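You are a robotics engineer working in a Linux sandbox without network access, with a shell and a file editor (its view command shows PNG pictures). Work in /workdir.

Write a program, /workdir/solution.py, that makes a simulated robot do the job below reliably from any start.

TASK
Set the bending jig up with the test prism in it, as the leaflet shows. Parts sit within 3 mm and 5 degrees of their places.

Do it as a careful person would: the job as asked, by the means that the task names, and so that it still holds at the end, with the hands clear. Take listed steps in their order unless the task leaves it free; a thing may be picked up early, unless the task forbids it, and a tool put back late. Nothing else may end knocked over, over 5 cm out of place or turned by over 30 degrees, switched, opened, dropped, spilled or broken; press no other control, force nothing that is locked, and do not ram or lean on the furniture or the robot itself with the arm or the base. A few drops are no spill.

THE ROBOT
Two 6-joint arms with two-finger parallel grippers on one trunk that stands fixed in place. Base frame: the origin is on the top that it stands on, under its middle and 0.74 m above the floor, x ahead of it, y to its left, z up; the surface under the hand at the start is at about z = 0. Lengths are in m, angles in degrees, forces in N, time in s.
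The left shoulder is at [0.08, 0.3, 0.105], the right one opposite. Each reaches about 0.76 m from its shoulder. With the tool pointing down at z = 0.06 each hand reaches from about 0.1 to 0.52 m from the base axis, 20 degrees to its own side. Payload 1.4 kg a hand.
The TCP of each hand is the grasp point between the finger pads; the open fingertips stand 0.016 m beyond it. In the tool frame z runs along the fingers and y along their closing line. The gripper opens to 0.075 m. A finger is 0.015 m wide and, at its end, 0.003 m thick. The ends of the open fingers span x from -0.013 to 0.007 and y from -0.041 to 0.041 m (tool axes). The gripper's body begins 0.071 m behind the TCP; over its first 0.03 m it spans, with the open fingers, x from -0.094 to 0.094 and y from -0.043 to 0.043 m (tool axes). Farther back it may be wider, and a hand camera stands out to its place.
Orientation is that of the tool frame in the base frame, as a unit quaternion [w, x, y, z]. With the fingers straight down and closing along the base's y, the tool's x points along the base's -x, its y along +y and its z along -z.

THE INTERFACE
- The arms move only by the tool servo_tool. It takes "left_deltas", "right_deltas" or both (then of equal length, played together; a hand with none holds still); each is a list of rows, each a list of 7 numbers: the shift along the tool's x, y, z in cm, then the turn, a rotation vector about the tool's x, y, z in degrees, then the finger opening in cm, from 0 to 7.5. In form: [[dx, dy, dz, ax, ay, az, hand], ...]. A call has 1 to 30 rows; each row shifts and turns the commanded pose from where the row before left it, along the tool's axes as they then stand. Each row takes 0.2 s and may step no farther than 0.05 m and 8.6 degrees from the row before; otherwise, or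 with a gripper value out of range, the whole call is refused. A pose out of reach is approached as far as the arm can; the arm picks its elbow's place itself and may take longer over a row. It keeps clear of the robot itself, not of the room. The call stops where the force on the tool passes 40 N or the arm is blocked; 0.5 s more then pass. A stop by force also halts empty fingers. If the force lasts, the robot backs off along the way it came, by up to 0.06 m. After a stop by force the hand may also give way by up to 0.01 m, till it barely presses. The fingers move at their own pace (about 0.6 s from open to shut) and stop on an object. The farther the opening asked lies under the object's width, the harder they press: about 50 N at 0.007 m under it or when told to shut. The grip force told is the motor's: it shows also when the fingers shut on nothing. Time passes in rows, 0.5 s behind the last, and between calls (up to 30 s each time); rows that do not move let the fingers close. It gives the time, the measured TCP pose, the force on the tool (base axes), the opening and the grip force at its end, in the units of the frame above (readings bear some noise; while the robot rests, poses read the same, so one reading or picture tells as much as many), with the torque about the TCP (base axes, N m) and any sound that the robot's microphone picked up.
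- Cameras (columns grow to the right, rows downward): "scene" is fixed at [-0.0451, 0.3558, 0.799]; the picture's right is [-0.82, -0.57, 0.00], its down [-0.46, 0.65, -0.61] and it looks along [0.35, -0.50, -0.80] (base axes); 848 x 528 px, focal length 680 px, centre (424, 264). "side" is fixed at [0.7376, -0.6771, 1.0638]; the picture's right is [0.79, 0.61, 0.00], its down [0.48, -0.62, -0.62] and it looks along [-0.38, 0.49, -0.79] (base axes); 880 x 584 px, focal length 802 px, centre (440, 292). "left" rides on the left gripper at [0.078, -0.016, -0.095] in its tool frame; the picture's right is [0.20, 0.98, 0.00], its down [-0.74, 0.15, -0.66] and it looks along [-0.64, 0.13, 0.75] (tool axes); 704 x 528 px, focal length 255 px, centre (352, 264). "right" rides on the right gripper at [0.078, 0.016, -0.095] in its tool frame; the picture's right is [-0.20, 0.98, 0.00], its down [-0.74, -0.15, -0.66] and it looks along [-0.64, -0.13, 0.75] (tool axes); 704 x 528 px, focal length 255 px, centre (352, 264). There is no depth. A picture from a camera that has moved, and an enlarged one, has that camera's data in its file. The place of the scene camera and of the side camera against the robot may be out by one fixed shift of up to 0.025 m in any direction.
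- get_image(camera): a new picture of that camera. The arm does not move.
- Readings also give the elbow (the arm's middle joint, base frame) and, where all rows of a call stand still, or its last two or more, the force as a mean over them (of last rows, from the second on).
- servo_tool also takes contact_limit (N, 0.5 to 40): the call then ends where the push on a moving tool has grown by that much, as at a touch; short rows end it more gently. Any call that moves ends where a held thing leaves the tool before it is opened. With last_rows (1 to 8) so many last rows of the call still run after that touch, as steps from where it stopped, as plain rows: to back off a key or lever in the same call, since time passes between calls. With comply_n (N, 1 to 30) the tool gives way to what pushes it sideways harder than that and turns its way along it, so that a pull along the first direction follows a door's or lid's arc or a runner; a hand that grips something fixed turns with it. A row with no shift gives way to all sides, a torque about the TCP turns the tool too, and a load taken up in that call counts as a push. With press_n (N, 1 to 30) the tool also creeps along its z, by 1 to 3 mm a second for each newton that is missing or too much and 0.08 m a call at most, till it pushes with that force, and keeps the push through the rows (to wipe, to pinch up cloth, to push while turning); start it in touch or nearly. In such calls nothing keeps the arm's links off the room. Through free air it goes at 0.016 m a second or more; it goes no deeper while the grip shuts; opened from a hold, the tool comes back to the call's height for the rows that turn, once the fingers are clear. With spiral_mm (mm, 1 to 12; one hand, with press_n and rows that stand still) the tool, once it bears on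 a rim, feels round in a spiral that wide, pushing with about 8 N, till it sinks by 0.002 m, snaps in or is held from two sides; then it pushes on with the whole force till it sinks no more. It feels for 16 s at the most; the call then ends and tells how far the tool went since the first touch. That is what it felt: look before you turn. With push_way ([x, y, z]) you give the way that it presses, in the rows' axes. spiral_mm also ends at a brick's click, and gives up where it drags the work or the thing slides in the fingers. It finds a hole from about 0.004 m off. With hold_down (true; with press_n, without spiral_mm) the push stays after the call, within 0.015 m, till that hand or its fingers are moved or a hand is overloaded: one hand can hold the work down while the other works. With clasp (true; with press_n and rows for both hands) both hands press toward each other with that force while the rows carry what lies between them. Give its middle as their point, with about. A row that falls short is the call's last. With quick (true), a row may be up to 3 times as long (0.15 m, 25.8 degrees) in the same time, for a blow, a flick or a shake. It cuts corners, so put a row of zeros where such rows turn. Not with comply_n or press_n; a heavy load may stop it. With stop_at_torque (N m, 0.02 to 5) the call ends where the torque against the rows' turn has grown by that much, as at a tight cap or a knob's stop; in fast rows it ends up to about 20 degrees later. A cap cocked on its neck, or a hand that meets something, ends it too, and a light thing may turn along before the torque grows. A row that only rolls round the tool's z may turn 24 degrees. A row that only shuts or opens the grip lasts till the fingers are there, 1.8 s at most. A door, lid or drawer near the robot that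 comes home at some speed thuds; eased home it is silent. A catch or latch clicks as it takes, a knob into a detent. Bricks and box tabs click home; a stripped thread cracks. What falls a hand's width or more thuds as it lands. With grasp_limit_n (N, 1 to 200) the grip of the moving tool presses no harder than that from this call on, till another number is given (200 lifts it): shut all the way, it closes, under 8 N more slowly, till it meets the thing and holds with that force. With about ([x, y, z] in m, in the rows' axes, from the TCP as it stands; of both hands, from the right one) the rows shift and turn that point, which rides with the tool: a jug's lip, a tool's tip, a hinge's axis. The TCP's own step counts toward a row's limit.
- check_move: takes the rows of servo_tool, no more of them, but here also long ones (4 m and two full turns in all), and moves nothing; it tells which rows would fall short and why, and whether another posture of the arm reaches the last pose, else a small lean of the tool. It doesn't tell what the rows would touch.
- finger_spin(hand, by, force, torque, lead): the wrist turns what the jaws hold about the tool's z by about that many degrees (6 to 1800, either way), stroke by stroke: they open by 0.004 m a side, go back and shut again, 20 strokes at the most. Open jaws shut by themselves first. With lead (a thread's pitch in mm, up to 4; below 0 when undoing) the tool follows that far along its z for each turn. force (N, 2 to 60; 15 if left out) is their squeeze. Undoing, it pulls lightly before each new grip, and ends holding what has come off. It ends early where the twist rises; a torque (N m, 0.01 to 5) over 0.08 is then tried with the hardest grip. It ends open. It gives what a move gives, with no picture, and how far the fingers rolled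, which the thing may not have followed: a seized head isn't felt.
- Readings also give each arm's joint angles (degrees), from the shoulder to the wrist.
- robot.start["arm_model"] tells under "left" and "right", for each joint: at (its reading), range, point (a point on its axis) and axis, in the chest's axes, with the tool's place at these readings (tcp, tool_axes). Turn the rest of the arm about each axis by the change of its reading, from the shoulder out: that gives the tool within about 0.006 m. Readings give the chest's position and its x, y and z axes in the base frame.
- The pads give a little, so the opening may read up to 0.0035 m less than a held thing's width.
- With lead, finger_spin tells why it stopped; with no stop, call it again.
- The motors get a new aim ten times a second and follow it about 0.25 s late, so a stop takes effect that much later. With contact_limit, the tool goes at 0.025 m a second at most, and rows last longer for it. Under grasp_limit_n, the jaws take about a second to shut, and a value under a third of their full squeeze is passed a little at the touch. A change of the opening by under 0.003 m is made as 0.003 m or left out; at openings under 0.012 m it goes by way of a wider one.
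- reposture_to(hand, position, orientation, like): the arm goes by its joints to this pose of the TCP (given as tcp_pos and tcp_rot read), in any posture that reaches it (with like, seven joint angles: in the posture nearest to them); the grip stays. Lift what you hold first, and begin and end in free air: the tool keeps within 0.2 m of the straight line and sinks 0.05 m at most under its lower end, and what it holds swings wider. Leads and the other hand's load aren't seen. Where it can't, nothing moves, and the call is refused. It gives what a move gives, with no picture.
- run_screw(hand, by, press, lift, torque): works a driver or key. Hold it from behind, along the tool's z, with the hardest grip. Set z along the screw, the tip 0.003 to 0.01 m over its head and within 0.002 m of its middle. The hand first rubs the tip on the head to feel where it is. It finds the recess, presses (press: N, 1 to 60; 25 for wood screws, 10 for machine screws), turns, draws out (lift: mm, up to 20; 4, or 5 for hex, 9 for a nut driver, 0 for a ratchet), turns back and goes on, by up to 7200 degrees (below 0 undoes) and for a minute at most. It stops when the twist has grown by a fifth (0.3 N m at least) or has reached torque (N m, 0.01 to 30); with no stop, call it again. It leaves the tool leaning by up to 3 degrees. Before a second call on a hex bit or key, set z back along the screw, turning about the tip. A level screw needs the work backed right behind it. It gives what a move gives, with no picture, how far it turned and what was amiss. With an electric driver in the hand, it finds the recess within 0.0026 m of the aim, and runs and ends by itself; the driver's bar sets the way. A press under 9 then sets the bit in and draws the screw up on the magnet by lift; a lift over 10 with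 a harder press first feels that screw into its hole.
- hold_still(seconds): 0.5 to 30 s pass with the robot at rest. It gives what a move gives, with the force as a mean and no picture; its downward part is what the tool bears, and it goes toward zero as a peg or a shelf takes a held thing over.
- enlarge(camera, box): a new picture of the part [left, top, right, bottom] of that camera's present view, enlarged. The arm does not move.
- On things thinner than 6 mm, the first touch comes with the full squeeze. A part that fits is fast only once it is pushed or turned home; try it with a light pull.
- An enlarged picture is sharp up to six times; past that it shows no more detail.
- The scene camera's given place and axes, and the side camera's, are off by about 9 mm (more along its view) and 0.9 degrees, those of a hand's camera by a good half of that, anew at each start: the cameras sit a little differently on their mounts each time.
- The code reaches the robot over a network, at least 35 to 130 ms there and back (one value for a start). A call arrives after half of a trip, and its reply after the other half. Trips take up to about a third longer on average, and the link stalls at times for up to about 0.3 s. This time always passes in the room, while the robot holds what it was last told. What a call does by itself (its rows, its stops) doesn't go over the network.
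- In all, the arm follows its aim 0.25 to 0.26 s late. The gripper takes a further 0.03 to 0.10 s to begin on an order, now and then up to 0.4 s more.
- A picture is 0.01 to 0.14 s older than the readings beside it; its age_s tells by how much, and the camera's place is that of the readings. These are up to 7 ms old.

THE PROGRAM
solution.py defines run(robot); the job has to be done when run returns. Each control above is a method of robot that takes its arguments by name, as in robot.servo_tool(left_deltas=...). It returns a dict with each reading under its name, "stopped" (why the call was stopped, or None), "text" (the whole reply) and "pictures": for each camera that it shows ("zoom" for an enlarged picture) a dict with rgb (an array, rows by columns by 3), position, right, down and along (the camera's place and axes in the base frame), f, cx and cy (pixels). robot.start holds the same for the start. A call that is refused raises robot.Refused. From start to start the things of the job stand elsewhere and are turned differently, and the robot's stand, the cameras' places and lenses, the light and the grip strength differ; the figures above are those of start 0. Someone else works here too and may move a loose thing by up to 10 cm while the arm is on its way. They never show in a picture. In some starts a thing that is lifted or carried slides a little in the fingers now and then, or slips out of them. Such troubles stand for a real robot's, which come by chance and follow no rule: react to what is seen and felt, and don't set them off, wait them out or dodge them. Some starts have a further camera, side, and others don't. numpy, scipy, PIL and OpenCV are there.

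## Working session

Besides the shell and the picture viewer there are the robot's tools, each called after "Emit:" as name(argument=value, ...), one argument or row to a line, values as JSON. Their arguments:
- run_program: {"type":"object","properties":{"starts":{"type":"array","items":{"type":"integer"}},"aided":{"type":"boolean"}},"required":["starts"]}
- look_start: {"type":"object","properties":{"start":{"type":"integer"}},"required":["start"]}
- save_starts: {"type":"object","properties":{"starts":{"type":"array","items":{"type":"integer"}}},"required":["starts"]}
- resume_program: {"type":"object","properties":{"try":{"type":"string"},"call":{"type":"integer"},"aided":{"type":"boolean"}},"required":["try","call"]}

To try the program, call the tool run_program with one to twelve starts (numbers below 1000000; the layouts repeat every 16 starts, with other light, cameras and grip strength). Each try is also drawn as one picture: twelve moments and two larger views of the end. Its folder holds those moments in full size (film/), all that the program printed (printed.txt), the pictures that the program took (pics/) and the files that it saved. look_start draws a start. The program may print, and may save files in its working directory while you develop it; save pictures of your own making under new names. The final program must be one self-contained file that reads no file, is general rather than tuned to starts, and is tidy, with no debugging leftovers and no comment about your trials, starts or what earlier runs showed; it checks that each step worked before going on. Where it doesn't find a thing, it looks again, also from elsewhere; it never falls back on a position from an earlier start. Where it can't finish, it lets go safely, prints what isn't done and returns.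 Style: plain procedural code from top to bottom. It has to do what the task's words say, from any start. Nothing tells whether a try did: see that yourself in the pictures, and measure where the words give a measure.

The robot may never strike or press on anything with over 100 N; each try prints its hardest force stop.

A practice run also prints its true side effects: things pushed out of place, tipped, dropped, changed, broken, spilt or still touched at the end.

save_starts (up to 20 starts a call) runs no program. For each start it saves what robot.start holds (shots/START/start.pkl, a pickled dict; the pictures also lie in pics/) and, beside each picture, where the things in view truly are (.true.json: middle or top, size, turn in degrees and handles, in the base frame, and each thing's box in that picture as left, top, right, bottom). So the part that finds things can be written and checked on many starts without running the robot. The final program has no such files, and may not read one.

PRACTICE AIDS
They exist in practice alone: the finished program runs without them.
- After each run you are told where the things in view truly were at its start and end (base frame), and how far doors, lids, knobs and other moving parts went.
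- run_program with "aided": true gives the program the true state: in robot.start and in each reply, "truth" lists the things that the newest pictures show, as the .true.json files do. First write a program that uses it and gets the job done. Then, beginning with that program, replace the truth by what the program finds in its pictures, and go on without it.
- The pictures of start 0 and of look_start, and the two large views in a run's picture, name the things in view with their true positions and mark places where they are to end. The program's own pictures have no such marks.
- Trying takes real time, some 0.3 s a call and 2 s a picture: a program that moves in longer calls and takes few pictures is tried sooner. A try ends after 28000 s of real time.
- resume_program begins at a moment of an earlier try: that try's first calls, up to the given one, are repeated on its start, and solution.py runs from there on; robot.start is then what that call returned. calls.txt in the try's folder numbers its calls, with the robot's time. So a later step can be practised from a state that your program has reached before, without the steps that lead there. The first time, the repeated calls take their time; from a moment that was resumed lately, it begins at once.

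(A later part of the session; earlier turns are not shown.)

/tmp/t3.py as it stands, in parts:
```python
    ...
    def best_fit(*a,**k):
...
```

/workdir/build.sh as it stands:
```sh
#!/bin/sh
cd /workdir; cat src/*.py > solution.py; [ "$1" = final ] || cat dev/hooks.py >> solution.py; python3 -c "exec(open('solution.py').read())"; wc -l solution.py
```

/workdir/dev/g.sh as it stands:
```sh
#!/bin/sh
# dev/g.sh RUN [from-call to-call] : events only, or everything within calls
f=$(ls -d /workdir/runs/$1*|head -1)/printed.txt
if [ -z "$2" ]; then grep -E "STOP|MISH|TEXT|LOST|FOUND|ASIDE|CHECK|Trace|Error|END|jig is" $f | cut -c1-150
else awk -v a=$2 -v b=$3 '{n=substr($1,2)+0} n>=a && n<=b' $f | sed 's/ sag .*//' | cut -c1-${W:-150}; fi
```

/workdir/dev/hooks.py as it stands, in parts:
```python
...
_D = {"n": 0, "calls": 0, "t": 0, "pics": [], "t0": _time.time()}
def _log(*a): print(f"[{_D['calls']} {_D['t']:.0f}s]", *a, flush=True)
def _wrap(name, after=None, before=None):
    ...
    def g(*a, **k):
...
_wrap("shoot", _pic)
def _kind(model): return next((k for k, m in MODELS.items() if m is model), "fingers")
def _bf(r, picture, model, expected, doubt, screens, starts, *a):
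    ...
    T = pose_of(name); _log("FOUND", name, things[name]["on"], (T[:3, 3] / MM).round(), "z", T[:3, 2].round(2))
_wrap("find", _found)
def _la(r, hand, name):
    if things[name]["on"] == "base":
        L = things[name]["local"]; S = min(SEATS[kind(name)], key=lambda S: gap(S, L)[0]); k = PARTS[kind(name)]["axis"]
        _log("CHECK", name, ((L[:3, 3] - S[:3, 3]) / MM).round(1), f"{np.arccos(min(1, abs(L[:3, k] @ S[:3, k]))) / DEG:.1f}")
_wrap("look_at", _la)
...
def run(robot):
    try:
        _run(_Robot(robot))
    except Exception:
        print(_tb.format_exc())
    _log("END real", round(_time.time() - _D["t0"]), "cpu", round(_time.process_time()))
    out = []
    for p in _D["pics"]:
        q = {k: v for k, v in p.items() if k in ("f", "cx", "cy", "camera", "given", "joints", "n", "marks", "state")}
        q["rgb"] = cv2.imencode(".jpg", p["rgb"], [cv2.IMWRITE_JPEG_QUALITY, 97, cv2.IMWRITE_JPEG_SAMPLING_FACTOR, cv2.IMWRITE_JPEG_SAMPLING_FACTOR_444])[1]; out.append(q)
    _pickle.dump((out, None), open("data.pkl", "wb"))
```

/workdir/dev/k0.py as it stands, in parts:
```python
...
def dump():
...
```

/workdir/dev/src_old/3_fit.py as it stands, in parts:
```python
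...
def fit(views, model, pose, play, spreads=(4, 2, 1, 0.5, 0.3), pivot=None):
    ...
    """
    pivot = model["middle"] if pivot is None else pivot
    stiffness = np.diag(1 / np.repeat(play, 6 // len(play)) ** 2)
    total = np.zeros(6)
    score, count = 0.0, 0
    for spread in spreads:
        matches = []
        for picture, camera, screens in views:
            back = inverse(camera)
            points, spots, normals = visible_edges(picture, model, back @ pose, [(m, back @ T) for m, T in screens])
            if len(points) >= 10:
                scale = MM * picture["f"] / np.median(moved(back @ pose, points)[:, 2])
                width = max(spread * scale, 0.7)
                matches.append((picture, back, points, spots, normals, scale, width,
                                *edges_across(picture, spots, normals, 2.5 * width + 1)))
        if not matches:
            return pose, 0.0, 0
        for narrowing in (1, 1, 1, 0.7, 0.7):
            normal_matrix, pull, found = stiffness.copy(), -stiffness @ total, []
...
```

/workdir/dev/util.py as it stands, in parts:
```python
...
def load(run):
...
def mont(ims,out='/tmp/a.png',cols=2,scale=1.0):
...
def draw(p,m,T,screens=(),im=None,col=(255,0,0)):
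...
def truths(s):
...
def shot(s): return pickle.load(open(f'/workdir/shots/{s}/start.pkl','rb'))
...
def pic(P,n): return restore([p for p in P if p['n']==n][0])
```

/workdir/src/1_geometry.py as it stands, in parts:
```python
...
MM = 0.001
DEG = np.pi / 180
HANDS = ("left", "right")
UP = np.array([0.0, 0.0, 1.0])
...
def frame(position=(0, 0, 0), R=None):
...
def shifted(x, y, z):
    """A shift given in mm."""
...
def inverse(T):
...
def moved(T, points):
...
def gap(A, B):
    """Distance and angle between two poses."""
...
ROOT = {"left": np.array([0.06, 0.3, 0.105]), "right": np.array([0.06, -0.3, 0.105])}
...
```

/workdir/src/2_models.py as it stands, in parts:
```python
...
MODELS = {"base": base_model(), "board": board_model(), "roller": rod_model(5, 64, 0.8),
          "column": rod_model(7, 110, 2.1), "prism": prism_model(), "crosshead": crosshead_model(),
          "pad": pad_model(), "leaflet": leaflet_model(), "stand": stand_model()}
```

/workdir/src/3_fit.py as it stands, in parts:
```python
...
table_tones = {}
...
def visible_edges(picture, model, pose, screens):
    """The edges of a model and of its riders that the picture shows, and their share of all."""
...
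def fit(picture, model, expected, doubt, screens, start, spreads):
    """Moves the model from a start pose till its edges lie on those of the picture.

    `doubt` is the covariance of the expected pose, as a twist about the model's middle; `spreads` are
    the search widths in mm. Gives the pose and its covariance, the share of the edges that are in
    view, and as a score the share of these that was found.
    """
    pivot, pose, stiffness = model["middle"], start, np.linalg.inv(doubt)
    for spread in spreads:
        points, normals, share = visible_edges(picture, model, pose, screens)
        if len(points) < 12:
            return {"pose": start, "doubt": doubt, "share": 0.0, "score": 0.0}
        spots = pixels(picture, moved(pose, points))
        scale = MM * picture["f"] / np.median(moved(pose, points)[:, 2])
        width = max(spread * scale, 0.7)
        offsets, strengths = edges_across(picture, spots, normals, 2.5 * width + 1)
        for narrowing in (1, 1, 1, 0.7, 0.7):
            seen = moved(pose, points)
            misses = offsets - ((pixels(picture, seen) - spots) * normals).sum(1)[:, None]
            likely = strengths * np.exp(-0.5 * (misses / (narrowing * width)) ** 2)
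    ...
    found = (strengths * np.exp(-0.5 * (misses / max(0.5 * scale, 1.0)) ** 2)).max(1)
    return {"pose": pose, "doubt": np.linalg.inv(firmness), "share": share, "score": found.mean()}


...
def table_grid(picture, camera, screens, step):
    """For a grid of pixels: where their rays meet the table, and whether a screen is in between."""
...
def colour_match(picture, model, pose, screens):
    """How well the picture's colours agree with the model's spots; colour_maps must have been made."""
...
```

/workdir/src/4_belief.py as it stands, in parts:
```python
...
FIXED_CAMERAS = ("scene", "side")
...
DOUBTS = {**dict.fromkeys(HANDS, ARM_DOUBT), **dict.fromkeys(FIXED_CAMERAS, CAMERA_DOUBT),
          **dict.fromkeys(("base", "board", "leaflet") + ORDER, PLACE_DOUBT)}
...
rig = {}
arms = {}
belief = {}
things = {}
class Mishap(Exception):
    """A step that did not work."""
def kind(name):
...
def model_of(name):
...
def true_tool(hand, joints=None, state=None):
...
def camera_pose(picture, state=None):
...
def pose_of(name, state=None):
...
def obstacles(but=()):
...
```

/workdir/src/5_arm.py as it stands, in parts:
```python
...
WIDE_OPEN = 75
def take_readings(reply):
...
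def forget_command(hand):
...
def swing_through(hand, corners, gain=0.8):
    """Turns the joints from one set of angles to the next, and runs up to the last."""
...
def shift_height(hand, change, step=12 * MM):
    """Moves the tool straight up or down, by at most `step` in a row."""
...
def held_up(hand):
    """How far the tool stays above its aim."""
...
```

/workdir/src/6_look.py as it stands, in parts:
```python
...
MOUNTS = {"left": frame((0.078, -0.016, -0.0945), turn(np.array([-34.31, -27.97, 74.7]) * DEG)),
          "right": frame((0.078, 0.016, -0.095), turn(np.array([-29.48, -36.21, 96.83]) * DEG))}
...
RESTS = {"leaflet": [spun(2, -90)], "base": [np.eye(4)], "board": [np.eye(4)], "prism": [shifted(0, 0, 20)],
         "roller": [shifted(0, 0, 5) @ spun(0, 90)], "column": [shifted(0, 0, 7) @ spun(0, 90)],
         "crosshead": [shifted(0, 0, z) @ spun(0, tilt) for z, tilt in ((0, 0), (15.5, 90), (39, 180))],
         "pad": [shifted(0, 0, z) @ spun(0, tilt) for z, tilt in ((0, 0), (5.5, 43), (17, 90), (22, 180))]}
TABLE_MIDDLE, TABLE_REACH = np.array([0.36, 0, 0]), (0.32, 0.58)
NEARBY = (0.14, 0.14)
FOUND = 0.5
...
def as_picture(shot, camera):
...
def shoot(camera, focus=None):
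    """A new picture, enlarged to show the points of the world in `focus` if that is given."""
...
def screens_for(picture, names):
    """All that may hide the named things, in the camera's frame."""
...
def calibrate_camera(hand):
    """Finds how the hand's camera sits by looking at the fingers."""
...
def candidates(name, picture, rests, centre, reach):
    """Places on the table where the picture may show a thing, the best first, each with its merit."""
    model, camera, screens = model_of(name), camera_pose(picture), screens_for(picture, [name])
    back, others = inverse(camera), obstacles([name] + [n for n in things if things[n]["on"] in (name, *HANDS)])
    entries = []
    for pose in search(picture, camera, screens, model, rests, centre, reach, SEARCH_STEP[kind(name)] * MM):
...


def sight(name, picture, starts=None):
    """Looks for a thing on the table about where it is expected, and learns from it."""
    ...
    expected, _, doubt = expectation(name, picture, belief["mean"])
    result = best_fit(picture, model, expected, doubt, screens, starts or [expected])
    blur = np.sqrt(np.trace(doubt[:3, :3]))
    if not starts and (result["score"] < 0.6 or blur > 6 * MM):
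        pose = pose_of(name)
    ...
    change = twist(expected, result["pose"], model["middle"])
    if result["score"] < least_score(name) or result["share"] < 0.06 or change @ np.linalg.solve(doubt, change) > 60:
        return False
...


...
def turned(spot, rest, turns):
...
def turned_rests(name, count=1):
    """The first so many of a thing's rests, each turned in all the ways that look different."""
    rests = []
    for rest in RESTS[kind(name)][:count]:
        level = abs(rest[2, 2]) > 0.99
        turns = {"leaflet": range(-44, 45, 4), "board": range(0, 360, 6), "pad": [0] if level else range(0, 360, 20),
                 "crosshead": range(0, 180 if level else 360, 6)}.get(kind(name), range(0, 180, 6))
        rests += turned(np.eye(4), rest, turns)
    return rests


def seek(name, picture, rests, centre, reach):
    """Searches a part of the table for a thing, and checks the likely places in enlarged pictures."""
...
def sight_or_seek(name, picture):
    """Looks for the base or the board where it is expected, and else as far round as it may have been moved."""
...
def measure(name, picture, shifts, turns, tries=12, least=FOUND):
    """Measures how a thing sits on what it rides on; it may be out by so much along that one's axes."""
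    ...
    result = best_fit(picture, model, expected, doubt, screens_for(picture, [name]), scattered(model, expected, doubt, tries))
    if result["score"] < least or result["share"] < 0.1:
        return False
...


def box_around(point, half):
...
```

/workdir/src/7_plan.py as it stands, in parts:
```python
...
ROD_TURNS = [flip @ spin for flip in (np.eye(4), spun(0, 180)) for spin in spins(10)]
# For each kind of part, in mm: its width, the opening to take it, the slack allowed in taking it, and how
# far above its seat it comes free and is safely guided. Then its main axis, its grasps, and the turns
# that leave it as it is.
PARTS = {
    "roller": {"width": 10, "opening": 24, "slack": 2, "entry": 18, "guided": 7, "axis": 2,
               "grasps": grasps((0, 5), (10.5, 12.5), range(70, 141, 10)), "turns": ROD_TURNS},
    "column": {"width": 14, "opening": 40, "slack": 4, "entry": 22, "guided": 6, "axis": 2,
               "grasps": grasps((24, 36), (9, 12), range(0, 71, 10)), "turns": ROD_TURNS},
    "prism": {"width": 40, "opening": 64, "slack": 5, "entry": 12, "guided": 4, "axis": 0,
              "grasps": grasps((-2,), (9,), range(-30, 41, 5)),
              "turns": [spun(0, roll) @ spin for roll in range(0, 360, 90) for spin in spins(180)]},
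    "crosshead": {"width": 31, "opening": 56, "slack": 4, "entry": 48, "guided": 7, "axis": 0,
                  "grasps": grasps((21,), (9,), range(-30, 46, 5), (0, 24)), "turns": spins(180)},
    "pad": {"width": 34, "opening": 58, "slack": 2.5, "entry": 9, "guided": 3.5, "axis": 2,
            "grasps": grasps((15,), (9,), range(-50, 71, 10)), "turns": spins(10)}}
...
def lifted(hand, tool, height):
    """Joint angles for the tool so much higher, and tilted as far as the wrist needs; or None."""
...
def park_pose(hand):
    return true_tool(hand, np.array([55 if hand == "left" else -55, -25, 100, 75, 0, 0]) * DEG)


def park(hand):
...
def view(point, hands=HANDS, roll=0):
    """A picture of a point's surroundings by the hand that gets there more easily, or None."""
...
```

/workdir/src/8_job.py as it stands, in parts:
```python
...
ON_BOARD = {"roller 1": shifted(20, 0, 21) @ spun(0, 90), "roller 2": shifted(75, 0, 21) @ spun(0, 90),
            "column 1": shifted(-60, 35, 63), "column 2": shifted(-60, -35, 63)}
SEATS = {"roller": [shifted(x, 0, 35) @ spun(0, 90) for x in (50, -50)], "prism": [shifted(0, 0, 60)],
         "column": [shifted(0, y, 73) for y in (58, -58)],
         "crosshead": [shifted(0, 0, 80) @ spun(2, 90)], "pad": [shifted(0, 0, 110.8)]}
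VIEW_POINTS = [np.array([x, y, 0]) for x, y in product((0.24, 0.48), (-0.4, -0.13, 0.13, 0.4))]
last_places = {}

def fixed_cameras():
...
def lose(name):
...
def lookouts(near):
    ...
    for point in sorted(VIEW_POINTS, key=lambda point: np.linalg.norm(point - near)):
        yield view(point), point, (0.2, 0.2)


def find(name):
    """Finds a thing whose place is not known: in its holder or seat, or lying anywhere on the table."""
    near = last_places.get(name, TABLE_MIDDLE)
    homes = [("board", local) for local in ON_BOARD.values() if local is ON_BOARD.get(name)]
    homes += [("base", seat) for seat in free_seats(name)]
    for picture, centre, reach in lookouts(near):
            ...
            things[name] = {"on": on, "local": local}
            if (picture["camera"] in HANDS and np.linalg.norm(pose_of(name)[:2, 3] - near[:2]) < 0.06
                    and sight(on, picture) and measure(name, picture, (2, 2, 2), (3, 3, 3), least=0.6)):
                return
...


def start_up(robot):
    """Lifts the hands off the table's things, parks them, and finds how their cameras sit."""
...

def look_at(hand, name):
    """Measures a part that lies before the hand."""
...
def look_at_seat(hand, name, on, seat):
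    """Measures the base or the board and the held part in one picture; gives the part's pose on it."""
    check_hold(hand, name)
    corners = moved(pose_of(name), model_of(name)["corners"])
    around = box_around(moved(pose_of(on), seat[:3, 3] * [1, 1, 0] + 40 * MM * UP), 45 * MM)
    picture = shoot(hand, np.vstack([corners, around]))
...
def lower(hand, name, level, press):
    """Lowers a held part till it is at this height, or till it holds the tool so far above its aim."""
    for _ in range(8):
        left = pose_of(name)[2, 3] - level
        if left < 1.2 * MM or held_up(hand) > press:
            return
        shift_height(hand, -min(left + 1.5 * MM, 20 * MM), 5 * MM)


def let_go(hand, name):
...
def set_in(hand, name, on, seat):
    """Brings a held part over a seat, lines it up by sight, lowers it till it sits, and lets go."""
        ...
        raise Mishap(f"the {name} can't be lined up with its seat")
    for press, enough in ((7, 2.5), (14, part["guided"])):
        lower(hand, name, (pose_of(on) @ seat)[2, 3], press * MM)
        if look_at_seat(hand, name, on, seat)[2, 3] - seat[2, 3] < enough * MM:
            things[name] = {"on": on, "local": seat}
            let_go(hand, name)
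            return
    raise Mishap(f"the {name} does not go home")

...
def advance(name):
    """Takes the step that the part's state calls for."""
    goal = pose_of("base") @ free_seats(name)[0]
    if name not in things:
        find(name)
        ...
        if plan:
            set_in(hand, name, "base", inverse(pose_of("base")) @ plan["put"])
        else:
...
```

```bash
cd /workdir && W=150 dev/g.sh 011_start21 0 20 | grep -E "cand|fit"; W=130 dev/g.sh 011_start21 79 114 | grep -E "cand|fit"; W=130 dev/g.sh 011_start22 0 36 | grep -E "cand|fit" | head -30; S=1 RAW=1 python3 dev/show.py 011_start21 3; cp /tmp/a.png /tmp/b.png; S=1 RAW=1 python3 dev/show.py 011_start22 3; python3 -c "
import cv2,numpy as np; cv2.imwrite('/tmp/a.png',np.hstack([cv2.imread('/tmp/b.png')[:528],cv2.imread('/tmp/a.png')[:528]]))"
```

```text
[3 9s]   fit #1 left f581 fingers s=0.86 sh=0.97 chi=5 [-8.1  2.6  6.2] [ 0.  -0.3 -0.1]
[6 18s]   fit #2 right f584 fingers s=0.91 sh=0.91 chi=2 [ 3.5  1.5 -2.8] [ 0.1 -0.3  0.1]
[8 18s]   cand #3 scene leaflet [(0.6, [560, -144, 0]), (0.33, [587, -135, 0]), (0.24, [533, -162, 0])]
[9 18s]   cand #5 scene leaflet [(0.6, [560, -144, 0]), (0.34, [585, -127, 0]), (0.26, [535, -169, 0])]
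[9 18s]   fit #5 scene f708 fingers s=0.61 sh=0.70 chi=2 [ 22.4  18.5 -18.1] [-0.2 -0.  -2.7]
[9 18s]   cand #3 scene base [(0.59, [253, -60, 0]), (0.59, [248, -65, 0]), (0.35, [238, -55, 0])]
[10 18s]   cand #6 scene base [(0.59, [247, -58, 0]), (0.59, [247, -62, 0]), (0.39, [228, -35, 0])]
[10 18s]   fit #6 scene f898 fingers s=0.82 sh=0.20 chi=1 [ 1.2 -3.4 -0.2] [ 0.3 -0.1 -1.6]
[10 18s]   fit #3 scene f708 fingers s=0.83 sh=0.21 chi=1 [-0.1  0.2  0.2] [ 0.2 -0.  -0. ]
[10 18s]   fit #4 side f802 fingers s=0.48 sh=0.29 chi=0 [ 2.4 -0.   0.1] [ 0.1 -0.  -0.2]
[10 18s]   cand #4 side base [(0.7, [239, -90, 0])]
[10 18s]   fit #4 side f802 fingers s=0.79 sh=0.42 chi=1 [-13.7 -21.3   6.4] [-0.2 -0.  -0.5]
[10 18s]   cand #3 scene board [(0.63, [283, -375, 0]), (0.41, [283, -375, 0]), (0.37, [229, -330, 0])]
[11 18s]   cand #7 scene board [(0.64, [281, -377, 0]), (0.39, [285, -377, 0]), (0.35, [304, -382, 0])]
[11 18s]   fit #7 scene f1168 fingers s=0.79 sh=0.39 chi=0 [ 3.9  2.3 -0.4] [0.1 0.1 2.3]
[11 18s]   cand #3 scene crosshead [(0.23, [56, -412, 0]), (0.21, [64, -472, 0]), (0.18, [324, -380, 0])]
[11 18s]   cand #4 side crosshead [(0.8, [352, 156, 0]), (0.67, [356, 172, 0]), (0.62, [356, 180, 0])]
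[11 18s]   fit #4 side f802 fingers s=0.80 sh=0.58 chi=0 [-3.3 -2.8 -2.2] [0.1 0.  1. ]
[11 18s]   cand #3 scene prism [(0.49, [364, -348, 20]), (0.46, [356, -332, 20]), (0.4, [364, -444, 20])]
[12 18s]   cand #8 scene prism [(0.42, [377, -369, 20]), (0.18, [358, -346, 20]), (0.17, [343, -354, 20])]
[13 18s]   cand #9 scene prism [(0.44, [370, -357, 20]), (0.12, [366, -342, 20]), (0.12, [343, -326, 20])]
[14 18s]   cand #10 scene prism [(0.26, [381, -442, 20]), (0.23, [366, -457, 20]), (0.18, [350, -427, 20])]
[14 18s]   cand #4 side prism [(0.48, [344, 540, 20]), (0.43, [526, 556, 20]), (0.38, [609, 540, 20])]
[15 18s]   cand #11 side prism [(0.45, [350, 542, 20]), (0.45, [350, 538, 20]), (0.38, [369, 561, 20])]
[16 18s]   cand #12 side prism [(0.4, [501, 562, 20]), (0.39, [524, 558, 20]), (0.26, [509, 543, 20])]
[17 18s]   cand #13 side prism [(0.31, [615, 542, 20]), (0.3, [584, 546, 20]), (0.23, [611, 546, 20])]
[17 18s]   cand #3 scene pad [(0.45, [292, -257, 0]), (0.39, [200, -130, 0]), (0.34, [387, 290, 0])]
[18 18s]   cand #14 scene pad [(0.26, [290, -256, 0])]
[19 18s]   cand #15 scene pad [(0.18, [201, -132, 0])]
[20 18s]   cand #16 scene pad [(0.24, [385, 291, 0])]
[20 18s]   cand #4 side pad [(0.44, [487, 411, 0]), (0.42, [289, -257, 0]), (0.34, [289, 189, 0])]
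[83 178s]   cand #37 left prism []
[86 188s]   cand #38 scene prism [(0.41, [423, -204, 20]), (0.39, [407, -196, 20]), (0.11, [218, -192, 20])]
[87 188s]   cand #39 scene prism [(0.14, [433, -229, 20]), (0.13, [406, -191, 20])]
[88 188s]   cand #40 scene prism [(0.13, [405, -190, 20]), (0.11, [432, -171, 20]), (0.08, [429, -217, 20])]
[89 188s]   cand #41 side prism [(0.36, [522, 556, 20]), (0.34, [463, 540, 20]), (0.29, [613, 540, 20])]
[90 188s]   cand #42 side prism [(0.39, [524, 554, 20]), (0.25, [505, 539, 20]), (0.2, [497, 539, 20])]
[91 188s]   cand #43 side prism [(0.45, [449, 538, 20]), (0.39, [488, 561, 20]), (0.24, [484, 542, 20])]
[94 205s]   cand #44 left prism [(0.13, [220, 47, 20]), (0.11, [228, 62, 20])]
[97 214s]   cand #45 left prism []
[102 231s]   cand #46 right prism [(0.25, [352, -74, 20])]
[105 241s]   cand #47 right prism [(0.21, [368, -105, 20]), (0.17, [224, 109, 20]), (0.11, [352, -140, 20])]
[107 247s]   cand #48 right prism [(0.47, [171, 70, 20]), (0.44, [375, -326, 20]), (0.32, [340, -303, 20])]
[108 247s]   cand #49 right prism [(0.5, [157, 95, 20]), (0.14, [165, 83, 20]), (0.11, [177, 72, 20])]
[109 247s]   cand #50 right prism [(0.41, [373, -324, 20]), (0.2, [365, -347, 20]), (0.09, [350, -336, 20])]
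[114 265s]   cand #51 left prism [(0.91, [140, 134, 20]), (0.81, [128, 149, 20]), (0.23, [75, 203, 20])]
[114 265s]   fit #51 left f255 fingers s=0.87 sh=0.69 chi=2 [-13.5  -2.2  -1.6] [ 0.5 -0.3 -2.8]
[3 9s]   fit #1 left f581 fingers s=0.86 sh=0.93 chi=1 [ 0.5 -3.   1.2] [ 0.1 -0.1  0.1]
[6 18s]   fit #2 right f584 fingers s=0.90 sh=0.92 chi=3 [-3.1  0.5 -0.5] [ 0.4  0.1 -0.3]
[8 18s]   cand #3 scene leaflet [(0.57, [622, 90, 0]), (0.26, [880, -45, 0]), (0.25, [578, 90, 0])]
[9 18s]   cand #5 scene leaflet [(0.57, [614, 98, 0]), (0.28, [647, 98, 0]), (0.19, [597, 65, 0])]
[9 18s]   fit #5 scene f698 fingers s=0.74 sh=0.40 chi=0 [-1.4  1.1  0.6] [-0.1  0.  -2.5]
[9 18s]   cand #3 scene base [(0.21, [139, -510, 0]), (0.19, [367, -225, 0]), (0.19, [119, -525, 0])]
[9 18s]   cand #4 side base [(0.28, [402, -350, 0]), (0.28, [392, -290, 0]), (0.27, [382, -335, 0])]
[9 18s]   cand #3 scene board [(0.67, [323, -230, 0]), (0.47, [323, -225, 0]), (0.33, [377, -260, 0])]
[10 18s]   cand #6 scene board [(0.64, [321, -228, 0]), (0.44, [325, -223, 0]), (0.26, [298, -228, 0])]
[10 18s]   fit #6 scene f1134 fingers s=0.61 sh=0.54 chi=0 [ 2.7  6.4 -1. ] [ 0.   0.3 -1.7]
[10 18s]   cand #3 scene crosshead [(0.25, [131, -44, 0]), (0.18, [48, -468, 0]), (0.18, [48, -440, 0])]
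[10 18s]   cand #4 side crosshead [(0.29, [368, 548, 0]), (0.29, [380, 568, 0]), (0.29, [471, 128, 0])]
[10 18s]   cand #3 scene prism [(0.45, [48, -468, 20]), (0.26, [459, -264, 20]), (0.26, [427, -284, 20])]
[11 18s]   cand #7 scene prism [(0.3, [50, -458, 20]), (0.18, [46, -443, 20]), (0.14, [65, -455, 20])]
[11 18s]   cand #4 side prism [(0.82, [376, 304, 20]), (0.82, [376, 304, 20]), (0.4, [384, 292, 20])]
[11 18s]   fit #4 side f802 fingers s=0.83 sh=0.87 chi=1 [ 15.   13.3 -13.8] [-0.1  0.2 -2.5]
[11 18s]   cand #3 scene pad [(0.48, [286, -314, 0]), (0.43, [401, -222, 0]), (0.36, [304, 257, 0])]
[12 18s]   cand #8 scene pad [(0.28, [287, -315, 0])]
[13 18s]   cand #9 scene pad [(0.2, [403, -220, 0])]
[14 18s]   cand #10 scene pad [(0.3, [293, 262, 0])]
[14 18s]   cand #4 side pad [(0.65, [449, 145, 0]), (0.51, [336, -405, 0]), (0.47, [588, -334, 0])]
[15 18s]   cand #11 side pad [(0.26, [453, 144, 0])]
[16 18s]   cand #12 side pad [(0.32, [335, -404, 0])]
[17 18s]   cand #13 side pad [(0.25, [593, -333, 0])]
[18 18s]   cand #14 side pad [(0.17, [480, -413, 0])]
[21 47s]   cand #15 left base [(0.21, [397, -17, 0]), (0.2, [397, -32, 0])]
[24 56s]   cand #16 scene base [(0.19, [119, -495, 0]), (0.0, [521, 570, 0]), (0.0, [506, 560, 0])]
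[25 56s]   cand #17 side base [(0.23, [402, -330, 0]), (0.23, [293, 540, 0]), (0.21, [491, -285, 0])]
[28 71s]   cand #18 left base [(0.21, [402, -17, 0])]
[31 80s]   cand #19 left base [(0.22, [402, -32, 0]), (0.19, [392, -12, 0])]
```

View /tmp/a.png

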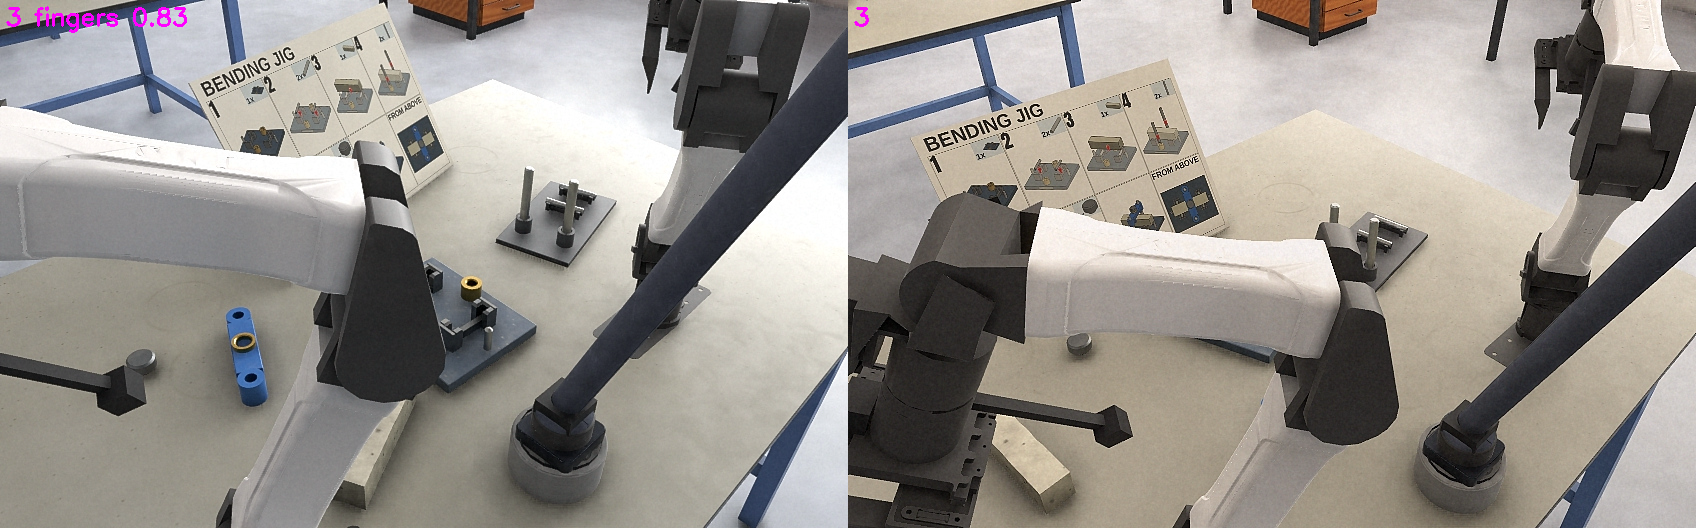

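```bash
cd /workdir && sed -i 's/def _kind(model): return next((k for k, m in MODELS.items() if m is model), "fingers")/def _kind(model): return next((k for k, m in MODELS.items() if m["points"] is model["points"]), "fingers")/' dev/hooks.py && cat > /tmp/t4.py <<'EOF'
exec(open('/workdir/dev/util.py').read())
ims=[]
def test(run,n,name,c,r,state=None):
    P,_=load(run); p=pic(P,n)
    if state: pic(P,state)
    table_tones.clear()
    cam=camera_pose(p); sc=screens_for(p,[name]); m=model_of(name)
    E=candidates(name,p,turned_rests(name),np.array(c),r); im=p['rgb'].copy()
    sh=table_grid(p,cam,sc,8)[1]; im[cv2.resize(sh.astype(np.uint8),im.shape[1::-1],interpolation=0)==0]//=2
    for e in E[:2]:
        print(run,n,name,round(e['merit'],2),e['pose'][:3,3]/MM,'col',round(colour_match(p,m,e['seen'],sc),2),'share',round(visible_edges(p,m,e['seen'],sc)[2],2))
    if E: im=draw(p,m,E[0]['seen'],sc,im)
    ims.append(im)
test('011_start21',3,'crosshead',[.358,.154,0],(.06,.06),8)
test('011_start22',4,'base',[.4,0,0],(.06,.06),6)
test('011_start22',15,'base',[.4,0,0],(.06,.06))
test('011_start22',18,'base',[.4,0,0],(.06,.06))
mont(ims,scale=.85)
EOF
python3 /tmp/t4.py
```

```text
011_start21 3 crosshead 0.0 [394.77 198.52   0.  ] col 0.4 share 0.01
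011_start21 3 crosshead 0.0 [410.26 198.52   0.  ] col 0.4 share 0.01
011_start22 4 base 0.5 [378.4 -36.    0. ] col 0.74 share 0.04
011_start22 4 base 0.48 [402.4 -45.6   0. ] col 0.74 share 0.04
011_start22 15 base 0.19 [412.  -31.2   0. ] col 0.28 share 0.99
011_start22 18 base 0.19 [388.  -16.8   0. ] col 0.32 share 1.0
```

View /tmp/a.png

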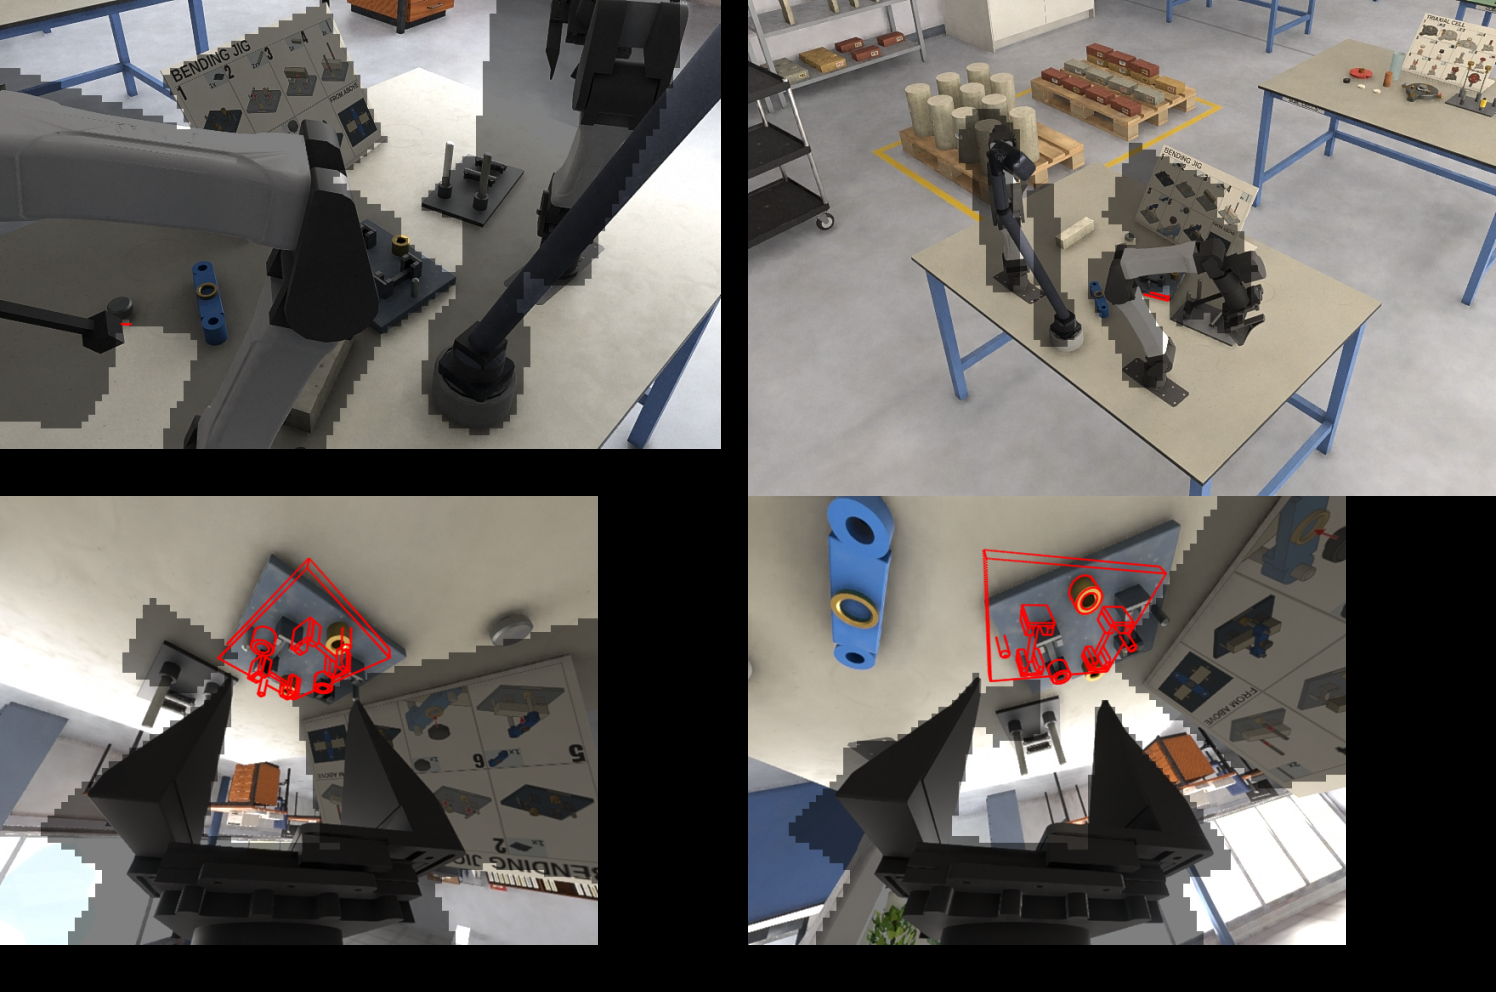

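```bash
cd /workdir && ls shots | tr '\n' ' '; cat > /tmp/t5.py <<'EOF'
exec(open('/workdir/dev/util.py').read())
S=sorted(int(s) for s in os.listdir('/workdir/shots'))
D={s:(shot(s),truths(s)) for s in S}
for s in S[:18]:
    print(s,[(c,np.round(D[s][0]['pictures'][c]['position'],2).tolist()) for c in FIXED_CAMERAS if c in D[s][0]['pictures']], np.round(D[s][1]['leaflet'][:2,3],2) if 'leaflet' in D[s][1] else None)
spreads=np.concatenate(list(DOUBTS.values())); belief.update(mean=0*spreads,doubt=np.diag(spreads**2))
for q in ([55,-25,100,75,0,0],[90,-25,100,75,0,0],[90,0,75,80,0,0],[100,0,75,80,0,0],[110,-10,85,80,0,0],[80,10,60,80,0,0]):
    for h in HANDS: arms[h]={'joints':np.array(q)*DEG*[1 if h=='left' else -1,1,1,1,1,1]}
    vis={k:[] for k in('base','board','prism','crosshead','pad')}
    for s in S:
        for k in vis:
            if k not in D[s][1]: continue
            best=0
            for c in FIXED_CAMERAS[:1]:
                p=as_picture(D[s][0]['pictures'][c],c); b=inverse(p['given'])
                best=max(best,visible_edges(p,MODELS[k],b@D[s][1][k],[(m,b@T) for m,T in p['arms']+[(MODELS['stand'],np.eye(4))]])[2])
            vis[k].append(best)
    print(q,true_tool('left')[:3,3],{k:f'{np.mean(np.array(v)>.6):.2f}' for k,v in vis.items()})
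EOF
python3 /tmp/t5.py
```

```text
0 1 10 11 12 13 14 15 2 3 4 5 6 7 8 9 0 [('scene', [-0.05, 0.36, 0.8]), ('side', [0.74, -0.68, 1.06])] [ 0.68 -0.07]
1 [('scene', [-0.19, 0.72, 1.03]), ('side', [0.83, 0.42, 0.79])] [ 0.69 -0.03]
2 [('scene', [0.98, 0.33, 0.61]), ('side', [-0.03, 0.64, 1.1])] [ 0.7 -0. ]
3 [('scene', [0.78, 0.59, 0.63]), ('side', [0.06, 0.43, 0.88])] [ 0.65 -0.14]
4 [('scene', [0.98, 0.04, 0.65]), ('side', [-0.02, 0.63, 1.05])] [0.73 0.  ]
5 [('scene', [-0.84, 1.34, 1.25]), ('side', [1.02, -0.53, 0.98])] [ 0.58 -0.17]
6 [('scene', [0.64, 0.37, 0.85]), ('side', [0.17, -0.1, 1.01])] [0.68 0.06]
7 [('scene', [-0.05, 1.06, 1.36]), ('side', [-0.24, -0.9, 0.79])] [ 0.62 -0.06]
8 [('scene', [0.97, 0.72, 0.86]), ('side', [-0.14, 0.98, 1.33])] [ 0.7 -0. ]
9 [('scene', [0.32, -0.81, 0.66]), ('side', [-0.1, -1.06, 1.38])] None
10 [('scene', [0.78, 0.35, 0.85]), ('side', [-0.01, 0.33, 0.85])] [ 0.73 -0.08]
11 [('scene', [1.18, 0.29, 1.04]), ('side', [-0.18, 0.85, 1.04])] [0.72 0.  ]
12 [('scene', [0.92, 0.28, 0.64]), ('side', [0.21, -0.02, 0.98])] [0.7  0.06]
13 [('scene', [0.98, 0.29, 1.05]), ('side', [0.08, 0.01, 0.96])] [0.66 0.12]
14 [('scene', [-0.02, -1.02, 1.33]), ('side', [-0.69, -1.15, 1.58])] [0.71 0.08]
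15 [('scene', [0.92, 0.14, 0.76]), ('side', [-0.24, -1.58, 1.31])] [0.7  0.18]
[55, -25, 100, 75, 0, 0] [0.18 0.47 0.24] {'base': '0.81', 'board': '0.88', 'prism': '0.88', 'crosshead': '0.88', 'pad': '0.75'}
[90, -25, 100, 75, 0, 0] [0.06 0.51 0.24] {'base': '0.94', 'board': '0.94', 'prism': '0.88', 'crosshead': '0.94', 'pad': '0.81'}
[90, 0, 75, 80, 0, 0] [0.06 0.6  0.25] {'base': '1.00', 'board': '0.94', 'prism': '0.81', 'crosshead': '0.94', 'pad': '0.81'}
[100, 0, 75, 80, 0, 0] [0.01 0.6  0.25] {'base': '1.00', 'board': '0.94', 'prism': '0.94', 'crosshead': '0.94', 'pad': '0.81'}
[110, -10, 85, 80, 0, 0] [-0.03  0.54  0.25] {'base': '0.94', 'board': '0.94', 'prism': '0.94', 'crosshead': '0.94', 'pad': '0.81'}
[80, 10, 60, 80, 0, 0] [0.12 0.65 0.28] {'base': '1.00', 'board': '0.94', 'prism': '0.81', 'crosshead': '0.94', 'pad': '0.94'}
```

```bash
cd /workdir && python3 - <<'EOF'
def sub(f,a,b):
    s=open(f).read(); assert s.count(a)==1,(f,a,s.count(a)); open(f,'w').write(s.replace(a,b))
G,M,F,B,A,L,P,J=[f'src/{x}.py' for x in('1_geometry','2_models','3_fit','4_belief','5_arm','6_look','7_plan','8_job')]
sub(F,'''"share": 0.0, "score": 0.0}''','''"count": 0, "share": 0.0, "score": 0.0}''')
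sub(F,'''np.linalg.inv(firmness), "share": share,''','''np.linalg.inv(firmness), "count": len(points), "share": share,''')
sub(F,'''the share of the edges that are in
    view, and as a score the share of these that was found.''','''the count and the share of the edge
    points that are in view, and as a score the share of these that was found.''')
sub(L,'''def sight(name, picture, starts=None):''','''def sight(name, picture, starts=None, least_share=0.0):''')
sub(L,'''    result = best_fit(picture, model, expected, doubt, screens, starts or [expected])
    blur''','''    if visible_edges(picture, model, expected, screens)[2] < least_share:
        return False
    result = best_fit(picture, model, expected, doubt, screens, starts or [expected])
    blur''')
sub(L,'''result["share"] < 0.06 or''','''result["count"] < 50 or''')
sub(L,'''    if result["score"] < least or result["share"] < 0.1:''','''    if result["score"] < least or result["count"] < 20:''')
sub(L,'''    back, others = inverse(camera), obstacles([name] + [n for n in things if things[n]["on"] in (name, *HANDS)])
''','''    back = inverse(camera)
    others = obstacles([name, "leaflet"] + [other for other in things if things[other]["on"] in (name, *HANDS)])
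''')
sub(P,'''[55 if hand == "left" else -55, -25, 100, 75, 0, 0]''','''[90 if hand == "left" else -90, -15, 90, 78, 0, 0]''')
sub(P,'''# For each kind of part, in mm: its width, the opening to take it, the slack allowed in taking it, and how
# far above its seat it comes free and is safely guided. Then its main axis, its grasps, and the turns
# that leave it as it is.''','''# For each kind of part, in mm: its width, the opening to take it, the slack allowed in taking it, how far
# above its seat it comes free and is safely guided, and how far the soft arm may aim below it to press it
# home. Then its main axis, its grasps, and the turns that leave it as it is.''')
s=open(P).read()
for k,v in (('"guided": 7, "axis": 2','"guided": 7, "press": 7, "axis": 2'),('"guided": 6, ','"guided": 6, "press": 7, '),('"guided": 4, ','"guided": 4, "press": 7, '),('"guided": 7, "axis": 0','"guided": 7, "press": 6, "axis": 0'),('"guided": 3.5, ','"guided": 6, "press": 3.5, ')):
    assert s.count(k)==1,k; s=s.replace(k,v)
open(P,'w').write(s)
sub(J,'''"pad": [shifted(0, 0, 110.8)]}''','''"pad": [shifted(0, 0, 31)]}''')
sub(J,'''VIEW_POINTS = [np.array([x, y, 0]) for x, y in product((0.24, 0.48), (-0.4, -0.13, 0.13, 0.4))]
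''','''VIEW_POINTS = [np.array([x, y, 0]) for y, x in product((0.13, 0.4, -0.13, -0.4), (0.24, 0.46))]
VIEW_REACH = (0.2, 0.2)
BIG_THINGS, LOOSE_PARTS = ("leaflet", "base", "board"), ("crosshead", "prism", "pad")
''')
sub(J,'''        yield view(point), point, (0.2, 0.2)''','''        yield view(point), point, VIEW_REACH''')
sub(J,'''    homes += [("base", seat) for seat in free_seats(name)]''','''    homes += [(support_of(name), seat) for seat in free_seats(name)]''')
sub(J,'''                    and sight(on, picture) and measure''','''                    and sight(on, picture) and measure''')
s=open(J).read()
i,j=s.index('def start_up(robot):'),s.index('def look_at(hand, name):')
s=s[:i]+'''def notice(picture, centre, reach):
    """Takes in a picture: the big things once more, and in a part of the table those not yet found."""
    for name in (BIG_THINGS + LOOSE_PARTS) * bool(picture):
        if name not in things:
            seek(name, picture, turned_rests(name), *(BACK_OF_TABLE if name == "leaflet" else (centre, reach)))
        elif name in BIG_THINGS:
            sight(name, picture, least_share=0.3)


def start_up(robot):
    """Lifts the hands off the table's things, finds how their cameras sit, and parks them."""
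    rig["robot"] = robot
    spreads = np.concatenate(list(DOUBTS.values()))
    belief.update(mean=0 * spreads, doubt=np.diag(spreads ** 2))
    things.clear()
    arms.update({hand: {"opening": WIDE_OPEN, "mount": MOUNTS[hand]} for hand in HANDS})
    take_readings(robot.start)
    for hand in HANDS:
        forget_command(hand)
        swing_through(hand, [lifted(hand, true_tool(hand), rise * MM) for rise in (25, 70)])
        calibrated = calibrate_camera(hand)
        if calibrated:
            notice(shoot(hand), true_tool(hand)[:3, 3], VIEW_REACH)
        park(hand)
        if not calibrated and not calibrate_camera(hand):
            raise Mishap(f"the {hand} camera does not show the fingers")


def survey():
    """Finds all the things, and ties the cameras and both arms together by looks at the base and the board."""
    for camera in fixed_cameras():
        notice(shoot(camera), TABLE_MIDDLE, TABLE_REACH)
    for point in VIEW_POINTS:
        if any(name not in things for name in ("base", "board") + LOOSE_PARTS):
            notice(view(point), point, VIEW_REACH)
    for name, hands, roll in [*product(["base"], (["left"], ["right"]), (-35, 35)), ("board", HANDS, 0)]:
        if name not in things:
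            find(name)
        picture = view(pose_of(name)[:3, 3], hands, roll)
        if picture and not sight_or_seek(name, picture):
            lose(name)
            find(name)
        elif picture and "leaflet" in things:
            sight("leaflet", picture, least_share=0.3)
        elif picture:
            seek("leaflet", picture, turned_rests("leaflet"), *BACK_OF_TABLE)
    things.update({name: {"on": "board", "local": local} for name, local in ON_BOARD.items()})


# ---------------------------------------------------------------- taking and setting down

def support_of(name):
    return "crosshead" if name == "pad" else "base"


def free_seats(name):
    """The seats for a part that no other part has taken, the farthest from the board's arm first."""
    on = support_of(name)
    taken = [thing["local"] for other, thing in things.items() if other != name and thing["on"] == on]
    seats = [seat for seat in SEATS.get(kind(name), []) if all(gap(seat, local)[0] > 5 * MM for local in taken)]
    return sorted(seats, key=lambda seat: -np.linalg.norm(
        (pose_of(on) @ seat)[:3, 3] - ROOT["left" if pose_of("board")[1, 3] > 0 else "right"]))


def is_seated(name):
    axis, local = PARTS[kind(name)]["axis"], things[name]["local"]
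    return things[name]["on"] == support_of(name) and any(
        gap(seat, local)[0] < 2.7 * MM and abs(seat[:3, axis] @ local[:3, axis]) > np.cos(4.5 * DEG)
        for seat in SEATS[kind(name)])


def sight_support(hand, on, picture):
    """Makes sure of where the base, the board or the fitted crosshead is."""
    if things[on]["on"] != "table":
        sight(things[on]["on"], picture)
        if not measure(on, picture, (2, 2, 1), (2.5, 2.5, 1.5)):
            raise Mishap(f"the {on} can't be made out")
    elif not sight(on, picture):
        if not sight_or_seek(on, shoot(hand)):
            find(on)
        raise Mishap(f"the {on} was not seen where it had been")


'''+s[j:]
open(J,'w').write(s)
sub(L,'''NEARBY = (0.14, 0.14)''','''BACK_OF_TABLE = np.array([0.68, 0, 0]), (0.2, 0.35)
NEARBY = (0.14, 0.14)''')
sub(J,'''        picture = view(pose_of(name)[:3, 3], hands, roll)
        if picture and not sight_or_seek(name, picture):
            lose(name)
            find(name)
''','''        picture = view(pose_of(name)[:3, 3], hands, roll)
        if picture and not sight_or_seek(name, picture):
            lose(name)
            find(name)
''')
sub(J,'''    """Measures the base or the board and the held part in one picture; gives the part's pose on it."""''','''    """Measures a support and the held part in one picture; gives the part's pose on it."""''')
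sub(J,'''    around = box_around(moved(pose_of(on), seat[:3, 3] * [1, 1, 0] + 40 * MM * UP), 45 * MM)''','''    around = box_around(moved(pose_of(on), seat[:3, 3] * [1, 1, 0] + 35 * MM * UP), 45 * MM)''')
sub(J,'''    """Lowers a held part till it is at this height, or till it holds the tool so far above its aim."""
    for _ in range(8):
        left = pose_of(name)[2, 3] - level
        if left < 1.2 * MM or held_up(hand) > press:
            return
        shift_height(hand, -min(left + 1.5 * MM, 20 * MM), 5 * MM)
''','''    """Lowers a held part in short steps till it is at this height, or holds the tool so far above its aim."""
    for _ in range(16):
        left = pose_of(name)[2, 3] - level
        if left < 1.2 * MM or held_up(hand) > press:
            return
        shift_height(hand, -min(left + 1.5 * MM, press + 2.5 * MM - held_up(hand)), 5 * MM)
''')
sub(J,'''    for press, enough in ((7, 2.5), (14, part["guided"])):''','''    for press, enough in ((part["press"], 2.5), (1.8 * part["press"], part["guided"])):''')
sub(J,'''        if look_at_seat(hand, name, on, seat)[2, 3] - seat[2, 3] < enough * MM:
            things[name] = {"on": on, "local": seat}
            let_go(hand, name)
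            return
''','''        height = (look_at_seat(hand, name, on, seat)[2, 3] - seat[2, 3]) / MM
        if height < enough:
            things[name] = {"on": on, "local": seat}
            let_go(hand, name)
            return
        if held_up(hand) > part["press"] * MM and height > part["entry"] - 2.5:
            break
''')
sub(J,'''    goal = pose_of("base") @ free_seats(name)[0]
    if name''','''    on = support_of(name)
    goal = pose_of(on) @ free_seats(name)[0]
    if name''')
sub(J,'''set_in(hand, name, "base", inverse(pose_of("base")) @ plan["put"])''','''set_in(hand, name, on, inverse(pose_of(on)) @ plan["put"])''')
sub(J,'''            if (picture["camera"] in HANDS and np.linalg.norm(pose_of(name)[:2, 3] - near[:2]) < 0.06
                    and sight(on, picture) and measure''','''            if (picture["camera"] in HANDS and np.linalg.norm(pose_of(name)[:2, 3] - near[:2]) < 0.06
                    and sight("board" if on == "board" else "base", picture) and measure''')
H='dev/hooks.py'
sub(H,'''def _log(*a): print(f"[{_D['calls']} {_D['t']:.0f}s]", *a, flush=True)''','''_LOG = open("log.txt", "w") if __name__ != "__main__" else None
def _log(*a): print(f"[{_D['calls']} {_D['t']:.0f}s]", *a, flush=True, file=_LOG)''')
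sub(H,'''    if things[name]["on"] == "base":''','''    if things[name]["on"] == support_of(name):''')
sub(H,'''        print(_tb.format_exc())
''','''        print(_tb.format_exc())
    if robot.start.get("truth"):
        for c in fixed_cameras(): _D.setdefault("final", {}).update({(t["name"], tuple(np.round(t["centre"], 2))): t for t in robot.get_image(camera=c)["truth"]})
        _pickle.dump(list(_D["final"].values()), open("final.pkl", "wb"))
''')
sub('dev/g.sh','/printed.txt','/log.txt')
EOF
./build.sh; python3 -c "
import json;print(json.load(open('/workdir/shots/0/pics/000_scene.true.json'))['things'][:2])" 2>/dev/null || ls shots/0/pics
```

```text
1701 solution.py
[{'name': 'bending jig base', 'centre': [0.227, -0.064, 0.026], 'size': [0.2, 0.16, 0.052], 'yaw': 105.0, 'tilt': 0, 'foot_top_z': [0.0, 0.052], 'box': [360, 247, 518, 401]}, {'name': 'support roller', 'centre': [0.241, -0.365, 0.021], 'size': [0.01, 0.064, 0.01], 'yaw': -124.0, 'tilt': 0, 'foot_top_z': [0.016, 0.026], 'box': [530, 165, 553, 196]}]
```

```bash
cd /workdir && python3 - <<'EOF'
def sub(f,a,b):
    s=open(f).read(); assert s.count(a)==1,(f,a,s.count(a)); open(f,'w').write(s.replace(a,b))
G,M,F,B,A,L,P,J=[f'src/{x}.py' for x in('1_geometry','2_models','3_fit','4_belief','5_arm','6_look','7_plan','8_job')]
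sub(L,'''    rests = []
    for rest in RESTS''','''    rests, before = [], frame(R=pose_of(name)[:3, :3]) if name in things else np.eye(4)
    for rest in RESTS''')
sub(L,'''.get(kind(name), range(0, 180, 6))
        rests += turned(np.eye(4), rest, turns)''','''.get(kind(name), range(-90, 90, 6))
        rests += turned(before, rest, turns)''')
sub(J,'''    near = last_places.get(name, TABLE_MIDDLE)''','''    near = pose_of(name)[:3, 3] if name in things else last_places.get(name, TABLE_MIDDLE)''')
sub(J,'''        if picture and not sight_or_seek(name, picture):
            lose(name)
''','''        if picture and not sight_or_seek(name, picture):
''')
H='dev/hooks.py'
s=open(H).read(); i=s.index('    if robot.start.get("truth"):\n        for c'); j=s.index('    _log("END real"'); open(H,'w').write(s[:i]+s[j:])
sub(H,'''_wrap("find", _found)''','''_wrap("find", _found)
_wrap("survey", lambda r: _log("SURVEY", {n: (pose_of(n)[:2, 3] / MM).round().astype(int).tolist() for n in things if things[n]["on"] == "table"}))''')
sub(H,'''        _log("CHECK", name,''','''        if name == "pad": _log("CHECK xh", ((things["crosshead"]["local"] @ L)[:3, 3] / MM - [0, 0, 111]).round(1), (things["crosshead"]["local"][:3, 3] / MM - [0, 0, 80]).round(1))
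        _log("CHECK", name,''')
sub('dev/g.sh','STOP|','STOP|SURVEY|')
EOF
./build.sh; rm -f log.txt
```

```text
1699 solution.py
```

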